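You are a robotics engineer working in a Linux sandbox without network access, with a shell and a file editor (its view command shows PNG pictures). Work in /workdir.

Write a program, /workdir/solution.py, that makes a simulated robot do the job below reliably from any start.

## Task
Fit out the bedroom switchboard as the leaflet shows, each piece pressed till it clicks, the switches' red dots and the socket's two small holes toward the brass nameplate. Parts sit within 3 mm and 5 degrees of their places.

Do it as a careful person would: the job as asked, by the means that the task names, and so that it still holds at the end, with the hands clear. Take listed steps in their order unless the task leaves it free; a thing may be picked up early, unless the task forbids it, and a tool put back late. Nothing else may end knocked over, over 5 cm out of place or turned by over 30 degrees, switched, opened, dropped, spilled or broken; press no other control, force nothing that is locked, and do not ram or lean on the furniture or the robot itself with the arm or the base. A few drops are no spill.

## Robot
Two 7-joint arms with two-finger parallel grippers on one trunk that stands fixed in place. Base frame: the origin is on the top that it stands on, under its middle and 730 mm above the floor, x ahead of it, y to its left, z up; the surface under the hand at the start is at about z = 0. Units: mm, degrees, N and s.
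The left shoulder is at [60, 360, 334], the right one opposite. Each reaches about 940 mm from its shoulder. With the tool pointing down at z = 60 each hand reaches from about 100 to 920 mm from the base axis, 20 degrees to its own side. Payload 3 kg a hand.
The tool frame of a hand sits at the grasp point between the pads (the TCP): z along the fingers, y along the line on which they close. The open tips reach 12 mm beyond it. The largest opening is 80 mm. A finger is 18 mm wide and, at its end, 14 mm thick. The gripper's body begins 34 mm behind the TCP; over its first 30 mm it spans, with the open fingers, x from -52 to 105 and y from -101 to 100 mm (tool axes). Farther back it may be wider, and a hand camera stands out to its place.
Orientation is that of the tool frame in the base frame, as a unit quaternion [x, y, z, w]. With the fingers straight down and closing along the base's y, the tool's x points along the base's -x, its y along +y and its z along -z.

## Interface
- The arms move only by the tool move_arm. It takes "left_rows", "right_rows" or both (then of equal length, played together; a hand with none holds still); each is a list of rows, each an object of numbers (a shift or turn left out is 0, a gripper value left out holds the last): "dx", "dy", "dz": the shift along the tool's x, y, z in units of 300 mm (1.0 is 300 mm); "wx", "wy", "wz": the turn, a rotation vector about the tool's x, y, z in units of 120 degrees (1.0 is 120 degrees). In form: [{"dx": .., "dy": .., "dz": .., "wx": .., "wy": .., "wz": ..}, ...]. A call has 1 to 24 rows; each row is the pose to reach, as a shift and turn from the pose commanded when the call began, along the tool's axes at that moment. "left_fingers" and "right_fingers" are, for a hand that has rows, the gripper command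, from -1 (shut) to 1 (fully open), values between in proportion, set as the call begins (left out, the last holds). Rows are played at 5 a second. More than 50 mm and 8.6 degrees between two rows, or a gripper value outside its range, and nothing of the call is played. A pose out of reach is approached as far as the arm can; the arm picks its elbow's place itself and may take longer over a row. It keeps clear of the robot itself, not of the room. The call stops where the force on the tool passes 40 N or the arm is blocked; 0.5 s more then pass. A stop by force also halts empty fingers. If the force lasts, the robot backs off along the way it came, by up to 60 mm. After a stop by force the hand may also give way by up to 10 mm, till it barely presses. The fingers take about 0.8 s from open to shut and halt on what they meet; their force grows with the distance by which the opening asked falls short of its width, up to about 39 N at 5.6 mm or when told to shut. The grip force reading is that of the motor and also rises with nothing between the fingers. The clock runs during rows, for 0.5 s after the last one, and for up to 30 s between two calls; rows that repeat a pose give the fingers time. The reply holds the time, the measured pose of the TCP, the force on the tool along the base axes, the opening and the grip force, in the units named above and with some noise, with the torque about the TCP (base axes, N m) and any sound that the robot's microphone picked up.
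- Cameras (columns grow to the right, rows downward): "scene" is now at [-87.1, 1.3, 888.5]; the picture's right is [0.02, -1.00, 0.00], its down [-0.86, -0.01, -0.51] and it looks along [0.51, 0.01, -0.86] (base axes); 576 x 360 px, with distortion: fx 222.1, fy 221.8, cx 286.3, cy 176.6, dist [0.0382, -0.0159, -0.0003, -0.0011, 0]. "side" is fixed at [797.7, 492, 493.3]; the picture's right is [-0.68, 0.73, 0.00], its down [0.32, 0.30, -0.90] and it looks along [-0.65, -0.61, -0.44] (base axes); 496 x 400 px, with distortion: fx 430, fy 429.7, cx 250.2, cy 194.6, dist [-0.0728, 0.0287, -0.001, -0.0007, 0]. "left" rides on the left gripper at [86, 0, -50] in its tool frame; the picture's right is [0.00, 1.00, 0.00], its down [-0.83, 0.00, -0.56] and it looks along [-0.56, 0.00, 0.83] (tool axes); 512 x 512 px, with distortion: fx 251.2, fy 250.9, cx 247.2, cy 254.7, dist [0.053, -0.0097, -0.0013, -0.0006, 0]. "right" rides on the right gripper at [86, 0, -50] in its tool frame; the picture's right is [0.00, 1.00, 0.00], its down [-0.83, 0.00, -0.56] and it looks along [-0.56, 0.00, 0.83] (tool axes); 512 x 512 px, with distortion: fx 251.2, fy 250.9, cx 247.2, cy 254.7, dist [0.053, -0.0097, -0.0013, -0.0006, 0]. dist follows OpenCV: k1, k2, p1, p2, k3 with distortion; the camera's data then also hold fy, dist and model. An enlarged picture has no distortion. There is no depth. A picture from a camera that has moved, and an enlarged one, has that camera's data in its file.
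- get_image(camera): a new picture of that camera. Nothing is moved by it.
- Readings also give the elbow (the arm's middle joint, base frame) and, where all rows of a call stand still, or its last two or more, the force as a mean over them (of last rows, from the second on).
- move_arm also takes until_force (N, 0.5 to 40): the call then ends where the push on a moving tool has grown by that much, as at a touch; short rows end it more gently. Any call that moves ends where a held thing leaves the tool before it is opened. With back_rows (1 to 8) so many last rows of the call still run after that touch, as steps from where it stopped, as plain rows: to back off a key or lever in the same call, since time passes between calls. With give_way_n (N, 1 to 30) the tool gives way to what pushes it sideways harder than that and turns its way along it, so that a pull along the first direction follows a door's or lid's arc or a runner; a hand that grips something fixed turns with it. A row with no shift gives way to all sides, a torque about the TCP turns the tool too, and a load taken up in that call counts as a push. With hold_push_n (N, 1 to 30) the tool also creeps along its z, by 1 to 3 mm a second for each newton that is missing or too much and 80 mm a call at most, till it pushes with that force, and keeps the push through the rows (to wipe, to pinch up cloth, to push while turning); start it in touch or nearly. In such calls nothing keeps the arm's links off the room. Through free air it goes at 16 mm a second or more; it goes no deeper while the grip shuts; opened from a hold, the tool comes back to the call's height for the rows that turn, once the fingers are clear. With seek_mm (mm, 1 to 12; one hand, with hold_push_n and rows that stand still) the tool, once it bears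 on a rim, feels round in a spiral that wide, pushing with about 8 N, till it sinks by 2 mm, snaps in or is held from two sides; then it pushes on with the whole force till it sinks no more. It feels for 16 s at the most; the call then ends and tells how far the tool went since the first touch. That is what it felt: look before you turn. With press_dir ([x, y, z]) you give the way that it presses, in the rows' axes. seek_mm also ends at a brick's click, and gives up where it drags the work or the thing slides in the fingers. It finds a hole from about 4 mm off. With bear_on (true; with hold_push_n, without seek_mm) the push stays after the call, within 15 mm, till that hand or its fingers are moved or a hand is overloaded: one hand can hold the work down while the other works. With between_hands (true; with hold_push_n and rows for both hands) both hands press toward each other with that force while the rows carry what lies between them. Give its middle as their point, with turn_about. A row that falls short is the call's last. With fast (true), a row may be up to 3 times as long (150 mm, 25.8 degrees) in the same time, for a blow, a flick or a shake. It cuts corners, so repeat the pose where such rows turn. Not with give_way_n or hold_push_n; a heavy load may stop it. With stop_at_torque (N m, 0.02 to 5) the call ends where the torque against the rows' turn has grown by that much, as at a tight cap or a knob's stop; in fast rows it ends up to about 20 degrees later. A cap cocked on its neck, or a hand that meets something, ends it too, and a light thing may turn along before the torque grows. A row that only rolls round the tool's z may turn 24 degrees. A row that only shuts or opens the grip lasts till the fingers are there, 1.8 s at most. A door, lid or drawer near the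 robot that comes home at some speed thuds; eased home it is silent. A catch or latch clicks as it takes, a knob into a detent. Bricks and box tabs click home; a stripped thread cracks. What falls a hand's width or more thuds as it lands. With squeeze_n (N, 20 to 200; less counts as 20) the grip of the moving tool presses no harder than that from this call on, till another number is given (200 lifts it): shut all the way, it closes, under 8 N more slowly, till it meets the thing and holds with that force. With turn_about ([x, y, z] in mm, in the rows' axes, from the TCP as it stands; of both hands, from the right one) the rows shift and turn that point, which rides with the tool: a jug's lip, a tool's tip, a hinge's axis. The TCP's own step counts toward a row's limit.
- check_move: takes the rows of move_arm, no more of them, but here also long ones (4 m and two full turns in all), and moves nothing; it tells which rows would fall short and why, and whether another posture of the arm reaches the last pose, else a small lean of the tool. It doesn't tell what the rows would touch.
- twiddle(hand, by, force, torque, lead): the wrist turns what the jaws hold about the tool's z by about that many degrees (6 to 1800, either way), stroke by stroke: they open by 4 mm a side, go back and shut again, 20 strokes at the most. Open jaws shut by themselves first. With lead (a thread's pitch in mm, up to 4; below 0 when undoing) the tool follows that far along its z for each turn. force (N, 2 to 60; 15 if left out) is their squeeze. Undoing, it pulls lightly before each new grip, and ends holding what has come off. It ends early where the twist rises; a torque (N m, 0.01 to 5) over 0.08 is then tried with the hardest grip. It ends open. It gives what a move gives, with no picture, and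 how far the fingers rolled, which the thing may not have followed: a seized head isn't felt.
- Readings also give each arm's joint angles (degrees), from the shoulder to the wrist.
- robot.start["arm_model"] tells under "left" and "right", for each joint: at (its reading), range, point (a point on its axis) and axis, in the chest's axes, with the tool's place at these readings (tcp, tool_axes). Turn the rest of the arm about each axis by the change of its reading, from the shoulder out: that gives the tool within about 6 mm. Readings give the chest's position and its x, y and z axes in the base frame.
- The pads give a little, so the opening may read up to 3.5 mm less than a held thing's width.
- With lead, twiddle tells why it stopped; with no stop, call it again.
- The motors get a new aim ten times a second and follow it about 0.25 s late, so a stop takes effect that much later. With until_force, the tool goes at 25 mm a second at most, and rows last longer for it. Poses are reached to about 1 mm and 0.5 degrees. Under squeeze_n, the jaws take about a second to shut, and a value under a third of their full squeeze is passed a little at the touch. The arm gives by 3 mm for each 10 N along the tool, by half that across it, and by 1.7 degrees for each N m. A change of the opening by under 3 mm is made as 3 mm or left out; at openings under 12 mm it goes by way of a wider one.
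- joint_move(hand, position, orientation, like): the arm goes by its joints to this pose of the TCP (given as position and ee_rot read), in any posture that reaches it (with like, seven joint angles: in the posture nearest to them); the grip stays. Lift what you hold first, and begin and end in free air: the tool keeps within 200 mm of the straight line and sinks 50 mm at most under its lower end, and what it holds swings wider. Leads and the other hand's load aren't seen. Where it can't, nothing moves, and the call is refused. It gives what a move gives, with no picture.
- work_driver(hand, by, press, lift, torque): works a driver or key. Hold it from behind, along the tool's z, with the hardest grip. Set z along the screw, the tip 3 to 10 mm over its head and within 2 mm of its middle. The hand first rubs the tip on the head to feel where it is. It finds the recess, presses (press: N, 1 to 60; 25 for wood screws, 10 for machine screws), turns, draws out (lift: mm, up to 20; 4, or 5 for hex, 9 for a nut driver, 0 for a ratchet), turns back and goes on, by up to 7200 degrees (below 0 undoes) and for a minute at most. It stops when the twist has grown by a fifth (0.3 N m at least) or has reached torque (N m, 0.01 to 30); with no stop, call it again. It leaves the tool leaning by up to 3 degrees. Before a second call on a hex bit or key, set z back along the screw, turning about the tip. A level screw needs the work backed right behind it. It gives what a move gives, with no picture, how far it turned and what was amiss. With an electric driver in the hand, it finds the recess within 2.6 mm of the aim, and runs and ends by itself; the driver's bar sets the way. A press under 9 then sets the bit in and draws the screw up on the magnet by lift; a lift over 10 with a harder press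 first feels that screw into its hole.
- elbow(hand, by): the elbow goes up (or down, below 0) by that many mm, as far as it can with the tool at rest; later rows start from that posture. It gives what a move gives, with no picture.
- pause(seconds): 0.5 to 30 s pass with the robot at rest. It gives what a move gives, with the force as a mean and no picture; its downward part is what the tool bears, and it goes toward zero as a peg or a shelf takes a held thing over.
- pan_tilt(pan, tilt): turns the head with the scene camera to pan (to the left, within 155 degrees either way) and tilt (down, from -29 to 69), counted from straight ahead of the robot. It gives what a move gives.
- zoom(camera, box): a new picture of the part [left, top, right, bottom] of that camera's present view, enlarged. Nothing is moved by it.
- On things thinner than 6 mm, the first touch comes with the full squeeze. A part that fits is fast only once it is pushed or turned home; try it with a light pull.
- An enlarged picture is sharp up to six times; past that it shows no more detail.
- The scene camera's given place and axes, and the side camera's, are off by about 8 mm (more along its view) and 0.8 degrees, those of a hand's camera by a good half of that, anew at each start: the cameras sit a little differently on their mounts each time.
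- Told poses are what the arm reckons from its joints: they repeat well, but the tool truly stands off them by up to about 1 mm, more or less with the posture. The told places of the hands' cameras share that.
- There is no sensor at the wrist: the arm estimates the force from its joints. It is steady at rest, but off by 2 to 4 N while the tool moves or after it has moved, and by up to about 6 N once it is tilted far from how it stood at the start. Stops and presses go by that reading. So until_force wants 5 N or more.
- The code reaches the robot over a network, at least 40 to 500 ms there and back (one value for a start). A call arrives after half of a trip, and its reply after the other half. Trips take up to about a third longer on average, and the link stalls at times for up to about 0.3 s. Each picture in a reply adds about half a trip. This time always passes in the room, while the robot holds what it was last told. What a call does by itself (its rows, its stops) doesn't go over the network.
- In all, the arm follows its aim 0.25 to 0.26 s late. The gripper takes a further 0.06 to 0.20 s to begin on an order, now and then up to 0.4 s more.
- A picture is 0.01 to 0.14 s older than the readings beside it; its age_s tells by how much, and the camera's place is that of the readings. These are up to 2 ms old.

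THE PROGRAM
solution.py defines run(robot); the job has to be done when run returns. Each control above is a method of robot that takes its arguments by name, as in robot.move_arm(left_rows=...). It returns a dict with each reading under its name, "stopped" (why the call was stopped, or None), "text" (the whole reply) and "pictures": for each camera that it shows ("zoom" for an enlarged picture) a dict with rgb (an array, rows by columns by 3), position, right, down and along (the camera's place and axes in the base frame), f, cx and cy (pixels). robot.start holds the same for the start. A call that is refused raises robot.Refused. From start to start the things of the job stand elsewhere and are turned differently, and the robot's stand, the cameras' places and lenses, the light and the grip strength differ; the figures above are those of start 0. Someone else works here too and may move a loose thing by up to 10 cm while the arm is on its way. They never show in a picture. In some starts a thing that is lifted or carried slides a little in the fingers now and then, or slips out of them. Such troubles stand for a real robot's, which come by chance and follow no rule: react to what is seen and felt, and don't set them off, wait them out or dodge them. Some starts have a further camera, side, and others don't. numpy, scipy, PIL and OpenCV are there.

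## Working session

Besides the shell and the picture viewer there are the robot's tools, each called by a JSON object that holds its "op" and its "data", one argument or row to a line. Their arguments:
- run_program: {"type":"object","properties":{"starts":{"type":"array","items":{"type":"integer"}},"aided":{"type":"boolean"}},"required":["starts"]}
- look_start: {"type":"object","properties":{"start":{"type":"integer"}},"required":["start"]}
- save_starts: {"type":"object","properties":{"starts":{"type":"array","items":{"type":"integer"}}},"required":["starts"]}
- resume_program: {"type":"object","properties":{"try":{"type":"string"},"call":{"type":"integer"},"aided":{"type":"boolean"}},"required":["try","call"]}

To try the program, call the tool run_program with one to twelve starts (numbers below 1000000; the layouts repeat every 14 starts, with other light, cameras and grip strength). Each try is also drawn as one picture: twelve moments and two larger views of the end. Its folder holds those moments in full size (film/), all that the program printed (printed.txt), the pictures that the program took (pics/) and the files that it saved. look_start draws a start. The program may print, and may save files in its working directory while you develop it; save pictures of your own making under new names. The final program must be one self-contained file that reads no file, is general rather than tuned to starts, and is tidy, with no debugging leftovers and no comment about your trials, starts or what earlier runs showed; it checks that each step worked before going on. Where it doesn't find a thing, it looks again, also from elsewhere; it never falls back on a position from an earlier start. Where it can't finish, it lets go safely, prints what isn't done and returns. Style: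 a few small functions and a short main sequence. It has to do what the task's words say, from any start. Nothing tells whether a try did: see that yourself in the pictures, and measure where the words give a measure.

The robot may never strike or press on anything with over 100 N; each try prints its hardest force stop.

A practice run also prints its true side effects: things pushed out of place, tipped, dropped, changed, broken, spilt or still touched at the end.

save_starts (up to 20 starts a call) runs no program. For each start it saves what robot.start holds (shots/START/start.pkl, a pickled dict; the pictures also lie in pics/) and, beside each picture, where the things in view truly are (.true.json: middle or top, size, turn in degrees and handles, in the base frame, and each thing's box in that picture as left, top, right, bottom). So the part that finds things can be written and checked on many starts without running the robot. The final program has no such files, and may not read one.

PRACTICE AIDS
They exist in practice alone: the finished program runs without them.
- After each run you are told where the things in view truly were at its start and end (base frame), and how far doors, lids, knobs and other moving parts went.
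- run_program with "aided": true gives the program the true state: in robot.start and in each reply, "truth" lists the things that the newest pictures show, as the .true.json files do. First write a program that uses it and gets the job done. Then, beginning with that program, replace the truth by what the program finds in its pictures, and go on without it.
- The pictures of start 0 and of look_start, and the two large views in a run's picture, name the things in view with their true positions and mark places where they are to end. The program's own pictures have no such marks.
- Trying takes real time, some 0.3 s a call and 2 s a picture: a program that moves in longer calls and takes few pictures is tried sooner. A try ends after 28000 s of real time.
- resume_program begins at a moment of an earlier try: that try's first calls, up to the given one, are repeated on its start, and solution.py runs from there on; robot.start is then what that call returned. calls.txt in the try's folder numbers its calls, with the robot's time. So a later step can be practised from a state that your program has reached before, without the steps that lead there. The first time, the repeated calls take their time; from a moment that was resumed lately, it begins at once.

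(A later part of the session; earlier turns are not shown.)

```bash
cd /workdir; cat src/e_plan.py src/f_job.py
```

```text
# ---------------------------------------------------------------- planning

CELL = 2            # the table is mapped in square cells, rows along y and columns along x
PLAN = np.dstack(np.meshgrid(np.arange(-100, 800, CELL), np.arange(-800, 800, CELL)))


def cells(points):
    return np.int32(np.round((points[:, :2] - PLAN[0, 0]) / CELL)).clip(0, np.array(PLAN.shape[1::-1]) - 1)


def under(heights, points):
    return heights[tuple(cells(points).T[::-1])]


def ground_seen(view):
    """Heights of the trays (green, 8 mm thick) and of the leaflet (white, leaning back) in a view."""
    pixels = view.pixels(np.dstack([PLAN, np.full(PLAN.shape[:2], 4)]))
    red, green, blue = (view.sample(pixels) * view.inside(pixels)[..., None]).transpose(2, 0, 1)
    heights = np.zeros(PLAN.shape[:2], np.float32)
    for blob in blobs(green > 1.12 * red, 5):
        cv2.fillConvexPoly(heights, cv2.convexHull(blob), 8)
    for blob in blobs((blue > 0.86 * red) & (green < 1.05 * red) & (PLAN[..., 0] > 420) & (heights == 0), 21):
        x, y, width, length = cv2.boundingRect(blob)
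        if length * CELL > 150:
            heights[y:y + length, x:] = 1.5 * CELL * np.arange(len(heights.T) - x) + 15
    return heights


def blobs(mask, thinnest):
    mask = cv2.morphologyEx(np.uint8(mask), cv2.MORPH_CLOSE, np.ones((3, 3)))
    mask = cv2.morphologyEx(mask, cv2.MORPH_OPEN, np.ones((thinnest, thinnest)))
    outlines = cv2.findContours(mask, cv2.RETR_EXTERNAL, cv2.CHAIN_APPROX_SIMPLE)[0]
    return [blob for blob in outlines if cv2.contourArea(blob) * CELL ** 2 > 3000]


def relief(heights, shapes, T):
    """The map of heights with one more thing on it."""
    for shape in shapes:
        points, patch = apply(T, shape.points), np.zeros_like(heights)
        cv2.fillConvexPoly(patch, cv2.convexHull(cells(points)), points[:, 2].max())
        heights = np.maximum(heights, patch)
    return heights


def lattice(*spans, pitch=5):
    return np.array(list(product(*(np.linspace(a, b, int((b - a) / pitch) + 2) for a, b in spans))))


FINGER = np.vstack([lattice((-9, 9), (0, 14), (-11, 12)), lattice((-11, 11), (4, 26), (-34, -11))])
BODY = np.vstack([lattice((-32, 32), (-101, 101), (-34, -34)), lattice((-32, 32), (-101, 101), (-100, -40), pitch=12),
                  lattice((-52, 105), (-22, 22), (-34, -34)), lattice((-52, 105), (-22, 22), (-75, -40), pitch=12),
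                  lattice((-55, 55), (-55, 55), (-260, -110), pitch=25)])

# How a piece is held: its grip's middle, how low the finger tips may be at the seat, the width for each heading.
WIDE, NARROW = {0: 45, 90: 45, 180: 45, 270: 45}, {0: 45, 90: 22.3, 180: 45, 270: 22.3}
HANDLES = {"socket": (26, 22, WIDE), "regulator": (26, 22, WIDE), "indicator": (26, 22, NARROW),
           "bell": (26, 22, NARROW), "switch": (26, 22, NARROW), "frame": (4.5, 1.8, {0: 60, 180: 60}),
           "knob": (8, 2.5, dict.fromkeys(range(0, 360, 30), 29.7)), "light": (26, 24, {90: 36.2, 270: 36.2})}
# The cost of holding a piece off its middle, toward the camera: that is how an end of the frame comes into view.
SHIFTS = {"frame": {28: 0, 50: 2, 0: 4}, "socket": {0: 0, 12: 3, -12: 3}, "regulator": {0: 0, 12: 3, -12: 3}}
SPARE = 14          # how much wider than a piece the fingers open


@dataclass(eq=False)
class Grip:
    arm: Arm
    tool: np.ndarray        # the tool's pose in the piece's frame
    width: float
    cost: float
    seating: float          # the further cost of seating the piece with it; None where that can't be


@dataclass(eq=False)
class Place:
    pose: np.ndarray
    cost: float = 0
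    is_seat: bool = False


def grips(kind, arms):
    (middle, floor, widths), shifts = HANDLES[kind], SHIFTS.get(kind, {0: 0})
    found = []
    for arm, yaw, lean, shift in product(arms, widths, np.arange(-180, 180, 7.5), shifts):
        frame = pose(yaw=yaw) @ hand_pose(-shift, 0, middle, 0, lean)
        cost = shifts[shift] + (widths[yaw] < 25)
        found.append(Grip(arm, frame @ pose(z=-4), widths[yaw], cost, None))
        if abs(lean) < 56:
            back = 12 + (floor - middle + 9 * abs(np.sin(np.radians(lean)))) / np.cos(np.radians(lean))
            seating = None if kind == "switch" and abs(lean) > 15 else (lean / 15) ** 2
            found.append(Grip(arm, frame @ pose(z=-back), widths[yaw], cost + 0.3, seating))
    return found


def workable(grip, place, shapes, heights, arms):
    """Can the hand hold the piece at that place and open there, touching nothing else?"""
    tool = place.pose @ grip.tool
    if not grip.arm.reaches(tool):
        return False
    finger = FINGER + (0, (grip.width + SPARE) / 2, 0)
    fingers, body = apply(tool, np.vstack([finger, finger * (1, -1, 1)])), apply(tool, BODY)
    if (fingers[:, 2] < under(heights, fingers) + 1).any() or (body[:, 2] < under(heights, body) + 5).any():
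        return False
    for arm in arms:
        if norm(body[:, :2] - arm.shoulder[:2], axis=1).min() < (92 if arm is grip.arm else 125):
            return False
    own = apply(inv(place.pose), body)
    return not any((own @ s.planes[:, :3].T + s.planes[:, 3] < 2).all(1).any() for s in shapes if s.planes is not None)


def route(start, goals, stopovers, choices, shapes, heights, arms):
    """The cheapest chain of place, grip, place, ... from the start to a goal, and its cost."""
    order, reached = count(), set()
    queue = [(0, next(order), [Place(start)])]
    while queue:
        cost, _, chain = heappop(queue)
        last = chain[-1]
        pair = chain[-2:] if isinstance(last, Place) else chain[:-3:-1]
        if last in reached or len(chain) > 1 and not workable(*pair, shapes, heights, arms):
            continue
        reached.add(last)
        if last in goals:
            return cost, chain
        for step in choices if isinstance(last, Place) else goals + stopovers:
            grip, place = (step, last) if isinstance(last, Place) else (last, step)
            steep = -place.pose[2, :3] @ grip.tool[:3, 2]
            level = abs(place.pose[2, :3] @ grip.tool[:3, 1]) < 0.2
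            if step not in reached and level and steep > 0.53 and not (place.is_seat and grip.seating is None):
                extra = step.cost + 10 * (1 - steep) + (grip.seating if place.is_seat else 0)
                heappush(queue, (cost + extra, next(order), chain + [step]))
    return np.inf, None


# ---------------------------------------------------------------- the job

@dataclass(eq=False)
class Piece:
    kind: str
    pose: np.ndarray


@dataclass
class Load:
    """What a hand holds."""
    kind: str
    grip: Grip
    pose: np.ndarray        # the piece in the tool's frame
    origin: np.ndarray      # where it was taken from

    def tool_for(self, T):
        return T @ inv(self.pose)

    def where(self):
        return self.grip.arm.at @ self.pose


class Job:
    def __init__(self, robot):
        self.arms = [Arm(robot, "left"), Arm(robot, "right")]
        self.grips = {kind: grips(kind, self.arms) for kind in SHAPES}
        self.ground = np.zeros(PLAN.shape[:2], np.float32)
        self.board = None       # the switchboard's pose
        self.loose = []         # the pieces that have been found and not yet fitted
        self.done = 0           # how many of STEPS are done
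        self.load = None        # what a hand holds
        self.unlatched = None   # a piece that lies in its seat and has not clicked

    def use(self, arm):
        for other in self.arms:
            if other is not arm:
                other.park()
        return arm

    # ------------------------------------------------------------ finding things

    def lookout(self, x, y):
        arm = self.use(self.arms[int(y < -100)])
        arm.travel(hand_pose(x, y, 250, 0, 20), 80)
        return arm, arm.look()

    def find_board(self):
        shapes = board_shapes(self.done)
        for x, y in ((370, -30), (340, 110), (340, -170), (430, -30)):
            arm, view = self.lookout(x, y)
            slack, sure = (6, 6, 4, 1, 1, 2), 0
            if self.board is not None:
                T, sure = fit(view, shapes, self.board, slack)
            if sure < 0.85:
                guesses = [T for _, T in sightings(view, shapes, pose(), WOOD, 3, 360)]
                T, sure = best_fit(view, shapes, guesses, (0, 180), slack)
                T, sure = best_fit(arm.look(cloud(shapes, T)), shapes, [T], (0, 180), slack)
            if sure > 0.7:
                self.board = pose(*T[:2, 3], 0, heading(T))
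                return view
        raise Setback("the switchboard was not found")

    def calibrate(self, arm):
        """Work out how the hand's camera sits from views of the board with the hand turned."""
        shapes, seen = board_shapes(self.done), []

        def misfit(x):
            T = pose(x[6], x[7], 0, x[8])
            gaps = [m.weight * m.gaps(view, T, view.told @ twist(x[:6])) for view, m in seen]
            return np.concatenate(gaps + [0.1 * x[:3], 0.5 * x[3:6]])

        x = np.r_[np.zeros(6), self.board[:2, 3], heading(self.board)]
        self.use(arm)
        for ahead, z, yaw, lean in ((130, 200, 0, 20), (70, 160, 55, 0), (50, 150, 115, 0), (50, 150, 180, 0)):
            arm.travel(hand_pose(self.board[0, 3] + ahead, self.board[1, 3], z, -arm.sign * yaw, lean), 80)
            view = arm.look(cloud(shapes, self.board), 15)
            T, sure = fit(view, shapes, self.board, (15, 15, 4, 1, 1, 2))
            if sure > 0.8:
                seen.append((view, match(view, shapes, T, 1)))
                x = least_squares(misfit, x, loss="soft_l1", f_scale=0.3).x
                arm.mount, self.board = twist(x[:6]), pose(x[6], x[7], 0, x[8])
        if len(seen) < 3 or np.median(abs(misfit(x))) > 0.25:
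            arm.mount = np.eye(4)
            raise Setback(f"the {arm.side} camera could not be calibrated")
        arm.calibrated = True

    def missing(self, kind):
        return sum(k == kind for k, _ in STEPS[self.done:]) - sum(piece.kind == kind for piece in self.loose)

    def is_taken(self, T):
        taken = [piece.pose for piece in self.loose if piece.kind != "frame"]
        taken += [self.board @ seat for _, seat in STEPS[:self.done]]
        return any(norm((T - other)[:2, 3]) < 15 for other in taken)

    def search(self, arm, view, kind, rest, ground):
        shapes, turns = SHAPES[kind], ALIKE.get(kind, (0,))
        for score, T in sightings(view, shapes, rest, ground, self.missing(kind) + 3, 180):
            if score < 0.35 or not self.missing(kind) or self.is_taken(T):
                continue
            slides = sorted(range(-36, 37, 6), key=abs) if kind == "frame" else [0]
            T, sure = best_fit(view, shapes, [T @ pose(x) for x in slides], turns, (3, 3, 3, 1, 1, 6))
            if sure > 0.5:
                T, sure = best_fit(arm.look(cloud(shapes, T), 12), shapes, [T], turns, (3, 3, 3, 1, 1, 4))
                if sure > 0.68:
                    self.loose.append(Piece(kind, T))

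    def survey(self):
        """Find the board and every piece that is still to be fitted."""
        for arm in self.arms[::-1]:
            if not arm.calibrated:
                self.find_board()
                self.calibrate(arm)
        self.loose = []
        self.ground = ground_seen(self.find_board())
        if self.unlatched:
            self.loose.append(self.unlatched)
        for on_trays, lookouts in ((True, ((370, 290), (380, -360))),
                                   (False, ((370, -30), (370, 290), (380, -360), (420, 480), (420, -520)))):
            for x, y in lookouts:
                if not on_trays and not any(self.missing(kind) for kind in SHAPES):
                    return
                arm, view = self.lookout(x, y)
                self.ground = np.maximum(self.ground, ground_seen(view))
                for kind in SHAPES:
                    if self.missing(kind):
                        self.search(arm, view, kind, pose(z=8 + STAND.get(kind, 0)), MAT)
                    if self.missing(kind) and not on_trays:
                        self.search(arm, view, kind, pose(), WOOD)

    # ------------------------------------------------------------ choosing a move

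    def heights(self, without=None):
        heights = relief(self.ground, board_shapes(self.done), self.board)
        for piece in self.loose:
            if piece is not without:
                heights = relief(heights, SHAPES[piece.kind], piece.pose)
        return cv2.dilate(heights, np.ones((3, 3)))

    def spots(self, kind, heights):
        """Free, flat places in front of the board where a piece may be set down."""
        found = []
        points = cloud(SHAPES[kind])
        footprint = lattice(*zip(points.min(0)[:2] - 12, points.max(0)[:2] + 12), (0, 0))
        for x, y, turn in product((310, 345, 380), range(-240, 300, 60), (0, 90, 180, 270)):
            T = pose(x, y, 0, heading(self.board) + turn)
            below = under(heights, apply(T, footprint))
            if np.ptp(below) == 0 and below[0] <= 8 and kind != "light":
                found.append(Place(raised(T, below[0]), 7 + abs(x - 345) / 70 + abs(y - self.board[1, 3]) / 200))
        return found

    def plan(self, piece, goals=None):
        """The cost and the first move of bringing a piece to a goal, or just well away from where it lies."""
        heights = self.heights(piece)
        spots = self.spots(piece.kind, heights)
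        goals = goals or [spot for spot in spots if norm((spot.pose - piece.pose)[:2, 3]) > 150]
        cost, chain = route(piece.pose, goals, spots, self.grips[piece.kind], SHAPES[piece.kind], heights, self.arms)
        return cost, chain and (piece, chain[1], chain[2])

    def next_move(self):
        """The piece to take, the grip, and the place to bring it to."""
        kind, seat = STEPS[self.done]
        seats = [Place(self.board @ seat @ pose(yaw=turn), 0, True) for turn in SAME.get(kind, (0, 180))]
        wanted = [self.unlatched] if self.unlatched else [piece for piece in self.loose if piece.kind == kind]
        if not wanted:
            raise Setback(f"no {kind} was found")
        _, move = min((self.plan(piece, seats) for piece in wanted), key=lambda option: option[0])
        gaps = {other: min(norm((other.pose - piece.pose)[:2, 3]) for piece in wanted) for other in self.loose}
        for neighbour in sorted(gaps, key=gaps.get):
            if move is None and 0 < gaps[neighbour] < 110:
                _, move = self.plan(neighbour)
        if move is None:
            raise Setback(f"no hand can get at the {kind}")
        return move

    def advance(self):
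        """Make one move; a grip that fails is less likely to be chosen again."""
        piece, grip, place = self.next_move()
        try:
            if self.pick(piece, grip):
                (self.insert if place.is_seat else self.set_down)(place.pose)
        except Setback:
            for other in self.grips[piece.kind]:
                other.cost += 1.5 * (other.arm is grip.arm and near(other.tool, grip.tool, 10, 20))
            raise

    # ------------------------------------------------------------ handling

    def pick(self, piece, grip):
        """Take the piece up; False if it lies so differently that the move has to be planned anew."""
        arm, shapes, planned = self.use(grip.arm), SHAPES[piece.kind], piece.pose
        self.unlatched, arm.clicked = None, False
        arm.travel(raised(piece.pose @ grip.tool, 65), grip.width + SPARE)
        for height, slack in ((65, (6, 6, 4, 0.5, 0.5, 4)), (7, (2, 2, 3, 0.5, 0.5, 2))):
            if height < 65 and not arm.feel(raised(piece.pose @ grip.tool, height)):
                raise Setback(f"the hand met something on its way down to the {piece.kind}")
            view = self.look(arm, cloud(shapes, piece.pose), 12)
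            piece.pose, sure = best_fit(view, shapes, [piece.pose], ALIKE.get(piece.kind, (0,)), slack)
            if sure < 0.6:
                raise Setback(f"the {piece.kind} is not where it was")
            if not near(piece.pose, planned, 15, 15):
                return False
        if not arm.feel(piece.pose @ grip.tool):
            raise Setback(f"the hand met something beside the {piece.kind}")
        if not near(arm.at, piece.pose @ grip.tool, 1.2, 1):
            arm.settle(piece.pose @ grip.tool)
        held = inv(arm.at) @ piece.pose
        self.load = Load(piece.kind, grip, pose(y=-(held @ grip.tool)[1, 3]) @ held, piece.pose)
        self.loose.remove(piece)
        arm.grip(0)
        self.check_load(self.look(arm, cloud(shapes, piece.pose), 10), (1, 1, 1, 1, 0.5, 2))
        return True

    def look(self, arm, points, margin):
        """A close view, in which the switchboard hides what lies behind it."""
        view = arm.look(points, margin)
        view.blockers += [shape.moved(self.board) for shape in board_shapes(self.done)]
        return view

    def check_load(self, view, slack=(1, 0.3, 1, 0.3, 1, 0.3)):
        """See how the piece sits in the fingers now."""
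        load, arm = self.load, self.load.grip.arm
        if abs(arm.opening + 1 - load.grip.width) > 4:
            raise Setback(f"the {load.kind} is not between the fingers")
        T, sure = fit(view, SHAPES[load.kind], load.where(), slack, arm.at)
        if sure < 0.8:
            slid, surer = fit(view, SHAPES[load.kind], load.where(), (10, 0.5, 10, 0.5, 10, 0.5), arm.at)
            if surer > sure + 0.1:
                T, sure = slid, surer
        if sure < 0.5:
            raise Setback(f"the {load.kind} does not sit in the fingers as it should")
        load.pose = inv(arm.at) @ T

    def check_board(self, view, seat, shapes, slack):
        """See where the switchboard is now, past these shapes; gives the seat's pose."""
        view = copy(view)
        view.blockers = view.fingers + shapes
        T, sure = fit(view, board_shapes(self.done), self.board, slack, self.board @ seat)
        if sure < 0.6:
            raise Setback("the switchboard is not where it was")
        self.board = T
        return T @ seat

    def release(self):
        arm = self.load.grip.arm
        arm.grip(min(max(arm.opening, self.load.grip.width) + SPARE, 80))
        self.load = None
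        arm.glide(arm.path(arm.aim, raised(arm.aim, 45), 12))

    def set_down(self, T):
        load, arm = self.load, self.load.grip.arm
        arm.travel(load.tool_for(raised(T, 20)))
        load.origin = T
        self.check_load(arm.look(cloud(SHAPES[load.kind], load.where()), 10))
        if arm.feel(load.tool_for(raised(T, 4))):
            arm.feel(load.tool_for(raised(T, -4)), 6, 1.5)
        self.loose.append(Piece(load.kind, T))
        self.release()

    def line_up(self, seat, slack):
        """One picture of the held piece and the board below it; gives the seat's pose."""
        load, held = self.load, SHAPES[self.load.kind]
        view = self.look(load.grip.arm, np.vstack([cloud(held, load.where()), cloud(held, self.board @ seat)]), 22)
        self.check_load(view)
        return self.check_board(view, seat, [shape.moved(load.where()) for shape in held], slack)

    def insert(self, T):
        load, arm = self.load, self.load.grip.arm
        seat, entry = inv(self.board) @ T, ENTRY.get(load.kind, 20)
        if near(load.where(), T, entry - 3, 4):
            return self.press(seat)
        arm.travel(load.tool_for(raised(T, 90 - T[2, 3])))
        T = self.line_up(seat, (5, 5, 2, 0.3, 0.3, 1.5))
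        for _ in range(4):
            arm.glide(arm.path(arm.aim, load.tool_for(raised(T, max(entry + 5, load.where()[2, 3] - T[2, 3]))), 5))
            arm.feel(load.tool_for(raised(T, entry + 4)))
            T = self.line_up(seat, (2, 2, 1, 0.3, 0.3, 1))
            arm.settle(load.tool_for(raised(T, entry + 2)))
            print('   entry', untwist(inv(T) @ load.where()))
            arm.feel(raised(arm.aim, -entry - 2), 10, 2)
            print('   in', untwist(inv(T) @ load.where()))
            if not arm.clicked and load.where()[2, 3] - T[2, 3] > entry - 3:
                arm.seek()
                print('   sought', untwist(inv(T) @ load.where()), arm.force)
            if arm.clicked or load.where()[2, 3] - T[2, 3] < entry - 3:
                return self.press(seat)
        raise Setback(f"the {load.kind} would not go in")

    def press(self, seat):
        """Push till the piece clicks, let go, and see that it sits."""
        load, arm, shapes = self.load, self.load.grip.arm, SHAPES[self.load.kind]
        T, free = self.board @ seat, True
        while free and not arm.clicked and (arm.aim @ load.pose)[2, 3] > T[2, 3] - 18:
            free = arm.play([raised(arm.aim, -dz) for dz in (1, 2, 2)])
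            print('   press', round(load.where()[2, 3] - T[2, 3], 1), arm.force, arm.clicked)
        if free and not arm.clicked and arm.force[2] < 10:
            raise Setback(f"the {load.kind} met no seat")
        arm.play([raised(arm.aim, max(0, (arm.at - arm.aim)[2, 3]))])
        load.origin = load.where()
        self.release()
        view = self.look(arm, cloud(shapes, T), 25)
        T = self.check_board(view, seat, [shape.moved(T) for shape in shapes], (2, 2, 1, 0.3, 0.3, 1))
        seen, sure = fit(view, shapes, T, (1, 1, 3, 1, 1, 1))
        print('   seated', untwist(inv(T) @ seen), sure)
        if not (sure > 0.6 and near(seen, T, 4, 4) and (arm.clicked or near(seen, T, 1, 2))):
            self.unlatched = Piece(load.kind, seen) if sure > 0.6 else None
            raise Setback(f"the {load.kind} did not click home")
        self.done += 1

    def let_go(self):
        """Put back whatever a hand still holds, and take both hands aside."""
        load = self.load
        if load is not None:
            arm = load.grip.arm
            if arm.opening > 5 and not near(load.where(), load.origin, 5, 5):
                arm.travel(load.tool_for(raised(load.origin, 25)))
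                arm.feel(load.tool_for(raised(load.origin, -15)), 6, 2)
            self.release()
        for arm in self.arms:
            arm.park()


def run(robot):
    job = Job(robot)
    for arm in job.arms:
        arm.play(arm.path(arm.aim, raised(arm.aim, 50)))
    for _ in range(5):
        try:
            job.let_go()
            job.survey()
            while job.done < len(STEPS):
                job.advance()
            break
        except (Setback, robot.Refused) as setback:
            print(f"Setback: {setback}.")
    job.let_go()
    print("Done:", job.done)
```

```bash
cd /workdir; cat dev/rec.py dev/lib.py dev/show.py; ls runs/017_start15; cat runs/017_start15/printed.txt | head -120
```

```text
# ---- recorder (development only)
import pickle as _pk, traceback as _tb, time as _time
np.set_printoptions(precision=1, suppress=True, linewidth=200)
LOG, TRUTH, NOW, TRACE = [], [None], [0, 0], []
def note(*a): TRACE.append(f'[{NOW[0]} t{NOW[1]:.0f}] ' + ' '.join(str(x) for x in a))
_print = print
def print(*a):
    note(*a)
    if not str(a[0]).startswith('   '): _print(f'[{NOW[0]}]', *a)
_view_init, _look, _fit = View.__init__, Arm.look, fit
def _init(self, picture, mount, blockers):
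    _view_init(self, picture, mount, blockers); self.picture = picture
View.__init__ = _init
def _rec_look(self, *a, **k):
    v = _look(self, *a, **k); v.n = len(LOG)
    pic = dict(v.picture); pic['jpg'] = cv2.imencode('.jpg', pic.pop('rgb'), [1, 97])[1]
    LOG.append(dict(picture=pic, mount=self.mount, at=self.at, opening=self.opening, side=self.side, fits=[], truth=TRUTH[0], call=NOW[0],
                    why='/'.join(f.name for f in _tb.extract_stack()[-3:-1])))
    return v
Arm.look = _rec_look
def _name(shapes): return next((k for k, s in SHAPES.items() if s is shapes), f'board{JOB[0].done}')
def fit(view, shapes, guess, slack, axes=None):
    T, sure = _fit(view, shapes, guess, slack, axes)
    e = LOG[view.n]
    e['fits'].append(dict(name=_name(shapes), guess=guess, T=T, sure=sure, slack=slack, axes=axes, blockers=[s.points for s in view.blockers[4:] if s.planes is not None]))
    if 'search' not in e['why'] and 'lookout' not in e['why']:
        A = pose(*guess[:3, 3]) if axes is None else axes
        note(f"  v{view.n} {e['why']} {_name(shapes)} sure {sure:.2f} moved", untwist(inv(A) @ T @ inv(guess) @ A), 'at', T[:3, 3], f'{heading(T):.1f}')
    return T, sure
JOB = [None]
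_job_init, _next = Job.__init__, Job.next_move
def _ji(self, robot): JOB[0] = self; _job_init(self, robot)
Job.__init__ = _ji
def _nm(self):
    SNAPS.append(dict(call=NOW[0], done=self.done, board=self.board, loose=[(p.kind, p.pose) for p in self.loose], ground=np.float16(self.ground),
                      arms=[{k: v for k, v in a.__dict__.items() if k != 'robot'} for a in self.arms]))
    piece, grip, place = out = _next(self); W = piece.pose @ grip.tool
    note('MOVE', piece.kind, piece.pose[:3, 3], grip.arm.side, f'w{grip.width} yaw {heading(W):.0f} lean {np.degrees(np.arcsin(W[2, 0])):.0f} ->',
         'seat' if place.is_seat else place.pose[:3, 3], f'{heading(place.pose @ grip.tool):.0f}')
    return out
Job.next_move = _nm
ERR, SNAPS = [], []
_play = Arm.play
def _rec_play(self, poses, opening=None, **o):
    before = self.aim; ok = _play(self, poses, opening, **o)
    ERR.append(dict(call=NOW[0], side=self.side, before=before, aim=self.aim, at=self.at, ok=ok, n=len(poses), force=self.force, options=o, why='/'.join(f.name for f in _tb.extract_stack()[-3:-1])))
    return ok
Arm.play = _rec_play
class Spy:
    def __init__(s, r): s.r, s.start, s.Refused = r, r.start, r.Refused
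    def __getattr__(s, name):
        def call(**k):
            out = getattr(s.r, name)(**k); NOW[0] += 1; NOW[1] = out.get('time', NOW[1])
            if 'truth' in out: TRUTH[0] = out['truth']
            if out.get('stopped') or 'heard' in out:
                side = 'left' if 'left_rows' in k else 'right'
                note('    stopped:', (out.get('stopped') or '').replace('the force on the tool changed by as much as was asked', 'TOUCH').split('; the commanded')[0][11:150], '| heard:', out.get('heard'), out[side + '_position'], out[side + '_contact_force'], out[side + '_width'])
            if 'seek_mm' in k or name == 'joint_move' or 'out of reach' in out['text']: note('    TEXT', [l for l in out['text'].split('\n') if not l.startswith(('left_', 'right_', 'chest', 'time'))], out.get('left_joint angles'), out.get('right_joint angles'))
            return out
        return call
_run = run
def run(robot):
    t0 = _time.time()
    try: _run(Spy(robot))
    except Exception: print(_tb.format_exc()[-700:])
    finally:
        print(f'views {len(LOG)} sim {NOW[1]:.0f}s real {_time.time() - t0:.0f}s cpu {_time.process_time():.0f}s')
        _pk.dump(LOG, open('log.pkl', 'wb')); _pk.dump((ERR, SNAPS), open('state.pkl', 'wb')); open('trace.txt', 'w').write('\n'.join(TRACE) + '\n')
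import glob, pickle, sys, time
exec(''.join(open(f).read() for f in sorted(glob.glob('/workdir/src/[a-z]_*.py'))))
np.set_printoptions(precision=2, suppress=True, linewidth=200)
from PIL import Image
def load(run):
    return pickle.load(open(glob.glob(f'/workdir/runs/{run}/log.pkl')[0], 'rb'))
def view_of(e, mount=None):
    return View(e['picture'], e['mount'] if mount is None else mount, [s.moved(e['at']) for s in finger_shapes(e['opening'])])
def draw(e, v, items, size=None):
    im = np.ascontiguousarray(e['picture']['rgb']).copy()
    k = 1 if size is None else size / im.shape[0]
    im = cv2.resize(im, None, fx=k, fy=k, interpolation=cv2.INTER_CUBIC)
    for shapes, T in items:
        p, n, o = outline(v, shapes, T)
        for q in v.pixels(apply(T, p)):
            cv2.circle(im, tuple(np.int32(((q + .5) * k - .5) * 8)), 8, (255, 0, 255), -1, cv2.LINE_AA, 3)
    return im
def sheet(ims, path, cols=4, size=400, labels=None):
    ims = [cv2.resize(i, (size, size), interpolation=cv2.INTER_AREA) for i in ims]
    if labels:
        for i, l in zip(ims, labels): cv2.putText(i, str(l), (4, 16), 0, 0.5, (255, 255, 0), 1, cv2.LINE_AA)
    while len(ims) % cols: ims.append(np.zeros_like(ims[0]))
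    Image.fromarray(np.vstack([np.hstack(ims[i:i + cols]) for i in range(0, len(ims), cols)])).save(path)
NAMES={'empty switchboard':'board','indicator module':'indicator','bell module':'bell','socket module':'socket','regulator module':'regulator','switch module':'switch','cover frame':'frame','fan knob':'knob','night light':'light'}
_load=load
def load(run):
    L=_load(run)
    for e in L:
        if 'jpg' in e['picture']: e['picture']['rgb']=cv2.imdecode(e['picture']['jpg'],1)
    return L
def shapes_of(name): return board_shapes(int(name[5:])) if name.startswith('board') else SHAPES[name]
exec(open('/workdir/dev/lib.py').read())
L=load(sys.argv[1]); idx=eval(sys.argv[2]); cols=int(sys.argv[3]) if len(sys.argv)>3 else 4; size=int(sys.argv[4]) if len(sys.argv)>4 else 400
ims=[];lab=[]
for i in idx:
    e=L[i]; best={}
    for f in e['fits']:
        if f['sure']>=best.get(f['name'],{'sure':-1})['sure']: best[f['name']]=f
    im=e['picture']['rgb']
    for f in best.values():
        v=view_of(e); v.blockers+=[Shape(p,BLACK) for p in f['blockers']]
        im=draw(dict(picture=dict(rgb=im)),v,[(shapes_of(f['name']),f['T'])])
    ims.append(im); lab.append(f"{i} {e['why'].split('/')[-1]} "+' '.join(f"{k[:6]} {f['sure']:.2f}" for k,f in best.items()))
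sheet(ims,'/workdir/pics/a.png',cols,size,lab)
calls.txt
film
film.png
log.pkl
pics
printed.txt
solution.py
state.pkl
trace.txt
[294] Setback: the frame did not click home.
[321] Setback: no frame was found.
[347] Setback: no frame was found.
[373] Setback: no frame was found.
[399] Setback: no frame was found.
[400] Done: 7
[400] views 133 sim 1201s real 2569s cpu 522s
```

```bash
cd /workdir; grep -n "MOVE frame" runs/017_start15/trace.txt; awk '/MOVE frame/{f=1} f' runs/017_start15/trace.txt | cut -c1-220 | head -70
```

```text
165:[268 t489] MOVE frame [ 316.9 -237.6   15.2] left w60 yaw 11 lean 0 -> seat -104
[268 t489] MOVE frame [ 316.9 -237.6   15.2] left w60 yaw 11 lean 0 -> seat -104
[270 t494]   v79 pick/look frame sure 0.95 moved [-0.1 -2.   1.   0.  -0.  -0.3] at [ 316.8 -239.5   16.2] 10.8
[272 t498]   v80 pick/look frame sure 0.94 moved [ 0.1  0.  -0.1  0.  -0.   0. ] at [ 316.9 -239.5   16.1] 10.8
[275 t501]   v81 pick/look frame sure 0.63 moved [-0.  -0.3 -0.1 -0.1 -0.1 -0. ] at [ 316.7 -239.7   16.3] 10.8
[275 t501]   v81 pick/look frame sure 0.86 moved [27.5 -0.2  0.  -0.  -0.1 -0. ] at [ 289.7 -244.8   16.1] 10.8
[277 t509]   v82 line_up/look frame sure 0.85 moved [ 0.1 -0.1  0.3 -0.   0.1  0. ] at [207.7  21.1  89. ] -103.8
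[277 t509]   v82 line_up/look board7 sure 0.67 moved [-0.2 -0.1 -0.2 -0.  -0.  -0.1] at [207.9  20.4   0.2] -103.7
[280 t513]   v83 line_up/look frame sure 0.85 moved [ 0.3 -0.1  0.  -0.1  0.1 -0. ] at [207.7  20.7  68.5] -103.6
[280 t513]   v83 line_up/look board7 sure 0.65 moved [ 0.4 -0.4 -0.1  0.1 -0.1  0.2] at [207.4  20.1   0.1] -103.5
[285 t518]    entry [-0.1 -0.  13.6 -0.1 -0.1 -0.1]
[286 t520]     stopped: row 5 (left hand): TOUCH | heard: None [208.5, 20.7, 75.0] [1.5, -1.7, -0.1] 59.2
[286 t520]    in [-0.  -0.1  9.4 -0.2 -0.5  0. ]
[287 t537]     TEXT ["left joints allow a turn about the tool's z of: [220.0, -160.0]", 'the left tool went since the first touch: [0.1, 2.7, -2.1]'] [22.0, 9.2, 37.5, 161.4, -23.3, 10.4, -22.4] [-160.8, 70.4, 110.2, 147
[287 t537]    sought [-2.2 -0.5  7.5  0.1 -2.1 -1.1] [-0.5 -3.   8.1]
[288 t538]    press 7.5 [-3.9  6.6 26.9] False
[289 t539]    press 7.3 [-2.3  5.2 31.6] False
[290 t540]     stopped: row 3 (left hand): the force on the tool passed its limit at 47 N (the readings are from after the stop) | heard: None [208.6, 23.2, 72.7] [-0.2, 0.6, -2.1] 59.2
[290 t540]    press 7.2 [-0.2  0.6 -2.1] False
[294 t544]   v84 press/look board7 sure 0.67 moved [ 0.4  0.5 -0.4  0.  -0.1 -1.3] at [207.8  19.5  -0.3] -104.8
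[294 t544]   v84 press/look frame sure 0.34 moved [ 0.1 -0.2 -3.  -1.8  0.4  0. ] at [207.9  19.5  48.7] -104.8
[294 t544]    seated [ 0.1  0.1 -3.   0.1 -1.8  0. ] 0.33653846153846156
[294 t544] Setback: the frame did not click home.
[299 t556]   v86 survey/find_board board7 sure 0.71 moved [ 0.1  0.2 -0.1  0.1 -0.  -0. ] at [208.2  20.6  -0.5] -104.9
[299 t556]   v86 survey/find_board board7 sure 0.43 moved [ 0.1  0.2 -0.2  0.1  0.  -0. ] at [208.1  20.7  -0.6] 75.1
[321 t699] Setback: no frame was found.
[325 t721]   v98 survey/find_board board7 sure 0.71 moved [ 0.1  0.1  0.   0.1 -0.1 -0.1] at [208.4  20.7  -0.2] -104.9
[325 t721]   v98 survey/find_board board7 sure 0.44 moved [-0.   0.2 -0.1  0.2  0.  -0.1] at [208.3  20.8  -0.4] 75.1
[347 t863] Setback: no frame was found.
[351 t884]   v110 survey/find_board board7 sure 0.71 moved [ 0.1  0.  -0.1  0.  -0.1 -0. ] at [208.3  20.4  -0.5] -104.9
[351 t884]   v110 survey/find_board board7 sure 0.44 moved [ 0.   0.1 -0.2  0.1  0.  -0. ] at [208.2  20.5  -0.6] 75.1
[373 t1028] Setback: no frame was found.
[377 t1049]   v122 survey/find_board board7 sure 0.71 moved [ 0.   0.1 -0.1  0.  -0.1 -0. ] at [208.2  20.6  -0.3] -104.9
[377 t1049]   v122 survey/find_board board7 sure 0.43 moved [ 0.   0.2 -0.2  0.1  0.  -0. ] at [208.2  20.7  -0.4] 75.1
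[399 t1187] Setback: no frame was found.
[400 t1201] Done: 7
[400 t1201] views 133 sim 1201s real 2569s cpu 522s
```

```bash
cd /workdir; awk '/MOVE frame/{f=1} f' runs/017_start16/trace.txt | cut -c1-220 | head -130
```

```text
[270 t555] MOVE frame [ 339.3 -231.5   16.1] left w60 yaw 177 lean -0 -> seat -99
[272 t560]   v80 pick/look frame sure 0.96 moved [ 1.1 -1.3 -0.7 -0.  -0.3 -0.1] at [ 340.4 -232.8   15.4] 177.1
[274 t564]   v81 pick/look frame sure 0.24 moved [ 0.  -0.   0.3 -0.  -0.  -0. ] at [ 340.4 -232.9   15.7] 177.1
[274 t564] Setback: the frame is not where it was.
[279 t579]   v83 survey/find_board board7 sure 0.93 moved [ 0.2  0.4 -0.1 -0.1  0.1  0.1] at [218.7  16.8  -0.1] -98.6
[279 t579]   v83 survey/find_board board7 sure 0.58 moved [ 0.2  0.4 -0.2 -0.1  0.   0.1] at [218.7  16.8  -0.2] 81.4
[288 t629] MOVE frame [ 338.9 -231.5   15.9] left w60 yaw -3 lean -0 -> seat -99
[292 t653]   v90 pick/look frame sure 0.95 moved [ 1.6 -0.5  0.7 -0.  -0.  -0. ] at [ 340.5 -232.    16.5] 177.1
[294 t657]   v91 pick/look frame sure 0.66 moved [ 0.4 -0.   0.3 -0.2 -0.2 -0. ] at [ 340.8 -232.1   16.8] 177.1
[297 t661]   v92 pick/look frame sure 0.20 moved [ 0.2  0.4  0.1  0.1 -0.   0. ] at [ 340.8 -231.7   16.9] 177.0
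[297 t661]   v92 pick/look frame sure 0.65 moved [26.1  0.4  0.2 -0.   0.1  0. ] at [ 314.9 -230.4   16.6] 177.0
[299 t670]   v93 line_up/look frame sure 0.77 moved [0.2 0.1 0.3 0.  0.1 0. ] at [220.   17.1  90.3] 81.4
[299 t670]   v93 line_up/look frame sure 0.83 moved [1.3 0.1 0.2 0.1 0.  0. ] at [220.2  18.   90.4] 81.4
[299 t670]   v93 line_up/look board7 sure 0.64 moved [ 0.1 -0.6  0.6  0.1  0.1 -0. ] at [219.1  16.7   0.6] -98.6
[302 t678]   v94 line_up/look frame sure 0.83 moved [ 0.2  0.2  0.  -0.  -0.  -0. ] at [218.8  17.8  68.6] 81.4
[302 t678]   v94 line_up/look board7 sure 0.64 moved [-0.1 -0.  -0.1  0.   0.   0. ] at [219.1  16.6   0.5] -98.6
[306 t684]    entry [ 0.1 -0.4 14.   0.1 -0.1  0. ]
[307 t685]     stopped: row 2 (left hand): TOUCH | heard: None [219.2, 19.2, 79.9] [0.2, -2.3, 0.8] 59.1
[307 t685]    in [-0.1  0.1 13.1  0.2  0.1  0.2]
[308 t703]     TEXT ["left joints allow a turn about the tool's z of: [160.0, -200.0]", 'the left tool went since the first touch: [0.0, 2.5, -2.0]'] [-57.6, -12.6, 131.1, 158.3, 37.8, 16.0, -61.3] [-159.7, 73.8, 111.0, 
[308 t703]    sought [ 2.   0.2  7.3 -0.1  0.5 -0.3] [-4.6 -2.9 10.3]
[309 t704]    press 7.3 [-4.3 -0.3 22. ] False
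[310 t706]    press 7.2 [-4.8  1.8 28.9] False
[311 t707]    press 7.0 [-5.2  2.6 37.6] False
[312 t709]    press 6.2 [-5.3  3.  39.5] False
[313 t710]     stopped: row 2 (left hand): the force on the tool passed its limit at 40 N (the readings are from after the stop) | heard: None [219.3, 20.9, 71.3] [2.4, -1.4, 0.3] 59.4
[313 t710]    press 4.6 [ 2.4 -1.4  0.3] False
[317 t715]   v95 press/look board7 sure 0.71 moved [ 0.3  0.8 -0.2  0.  -0.   0.1] at [218.4  17.    0.3] -98.5
[317 t715]   v95 press/look frame sure 0.46 moved [-1.3 -0.7  1.6  0.4  0.1  0.9] at [217.2  16.3  53.9] 82.4
[317 t715]    seated [-0.9  1.2  1.6  0.2 -0.4  0.9] 0.45714285714285713
[317 t715] Setback: the frame did not click home.
[322 t728]   v97 survey/find_board board7 sure 0.64 moved [ 0.1  0.3 -0.   0.   0.1  0. ] at [217.8  17.1  -0.7] -98.6
[322 t728]   v97 survey/find_board board7 sure 0.40 moved [ 0.   0.5 -0.3  0.1  0.1  0. ] at [217.7  17.3  -1. ] 81.4
[325 t759]   v99 survey/find_board board7 sure 0.72 moved [ 1.4 -0.  -0.1 -0.1 -0.   0.6] at [219.1  17.    0.6] -98.5
[325 t759]   v99 survey/find_board board7 sure 0.46 moved [ 1.4  0.1 -0.3  0.1  0.   0.6] at [219.1  17.2   0.5] 81.5
[348 t916] Setback: no frame was found.
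[352 t937]   v112 survey/find_board board7 sure 0.64 moved [ 0.1  0.4  0.3 -0.1 -0.   0. ] at [218.1  17.2  -0.3] -98.6
[352 t937]   v112 survey/find_board board7 sure 0.38 moved [0.1 0.5 0.1 0.  0.1 0. ] at [218.   17.3  -0.6] 81.4
[355 t968]   v114 survey/find_board board7 sure 0.35 moved [ 0.3 -0.2  0.  -0.  -0.   0.1] at [556.  369.3  -0.1] 54.4
[355 t968]   v114 survey/find_board board7 sure 0.25 moved [ 0.3 -0.2 -0.  -0.  -0.   0.1] at [556.  369.3  -0.1] -125.6
[359 t1004]   v116 survey/find_board board7 sure 0.56 moved [-0.2 -0.3 -0.8 -0.1  0.   0. ] at [216.6  18.2   0.7] -98.6
[359 t1004]   v116 survey/find_board board7 sure 0.33 moved [ 0.3  3.1 -0.4  0.1  0.1 -0. ] at [217.2  21.6   1.1] 81.4
[363 t1041]   v118 survey/find_board board7 sure 0.26 moved [ 0.3  0.2 -0.  -0.   0.   0.1] at [287.  212.5   1.9] -1.8
[363 t1041]   v118 survey/find_board board7 sure 0.28 moved [ 0.3  0.1  0.1 -0.   0.   0.1] at [286.9 212.4   2. ] 178.2
[363 t1041] Setback: the switchboard was not found.
[367 t1078]   v120 survey/find_board board7 sure 0.62 moved [ 0.2  0.5  0.2 -0.1 -0.   0. ] at [218.1  17.1  -0.5] -98.6
[367 t1078]   v120 survey/find_board board7 sure 0.39 moved [ 0.2  0.6  0.  -0.   0.   0. ] at [218.   17.2  -0.8] 81.4
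[370 t1107]   v122 survey/find_board board7 sure 0.72 moved [ 0.4  0.3 -1.1  0.2  0.2  0.2] at [219.1  17.3   0.1] -98.5
[370 t1107]   v122 survey/find_board board7 sure 0.43 moved [ 0.5  0.3 -0.9 -0.  -0.7  0.1] at [219.2  17.3   0.3] 81.4
[393 t1253] Setback: no frame was found.
[394 t1268] Done: 7
[394 t1268] views 134 sim 1268s real 2631s cpu 506s
```

```bash
cd /workdir; python3 dev/show.py 017_start15 "[79,80,81,82,83,84]" 3 600; cp pics/a.png pics/b.png; python3 dev/show.py 017_start16 "[80,81,90,91,92,93]" 3 600
```

```text
(no output)
```

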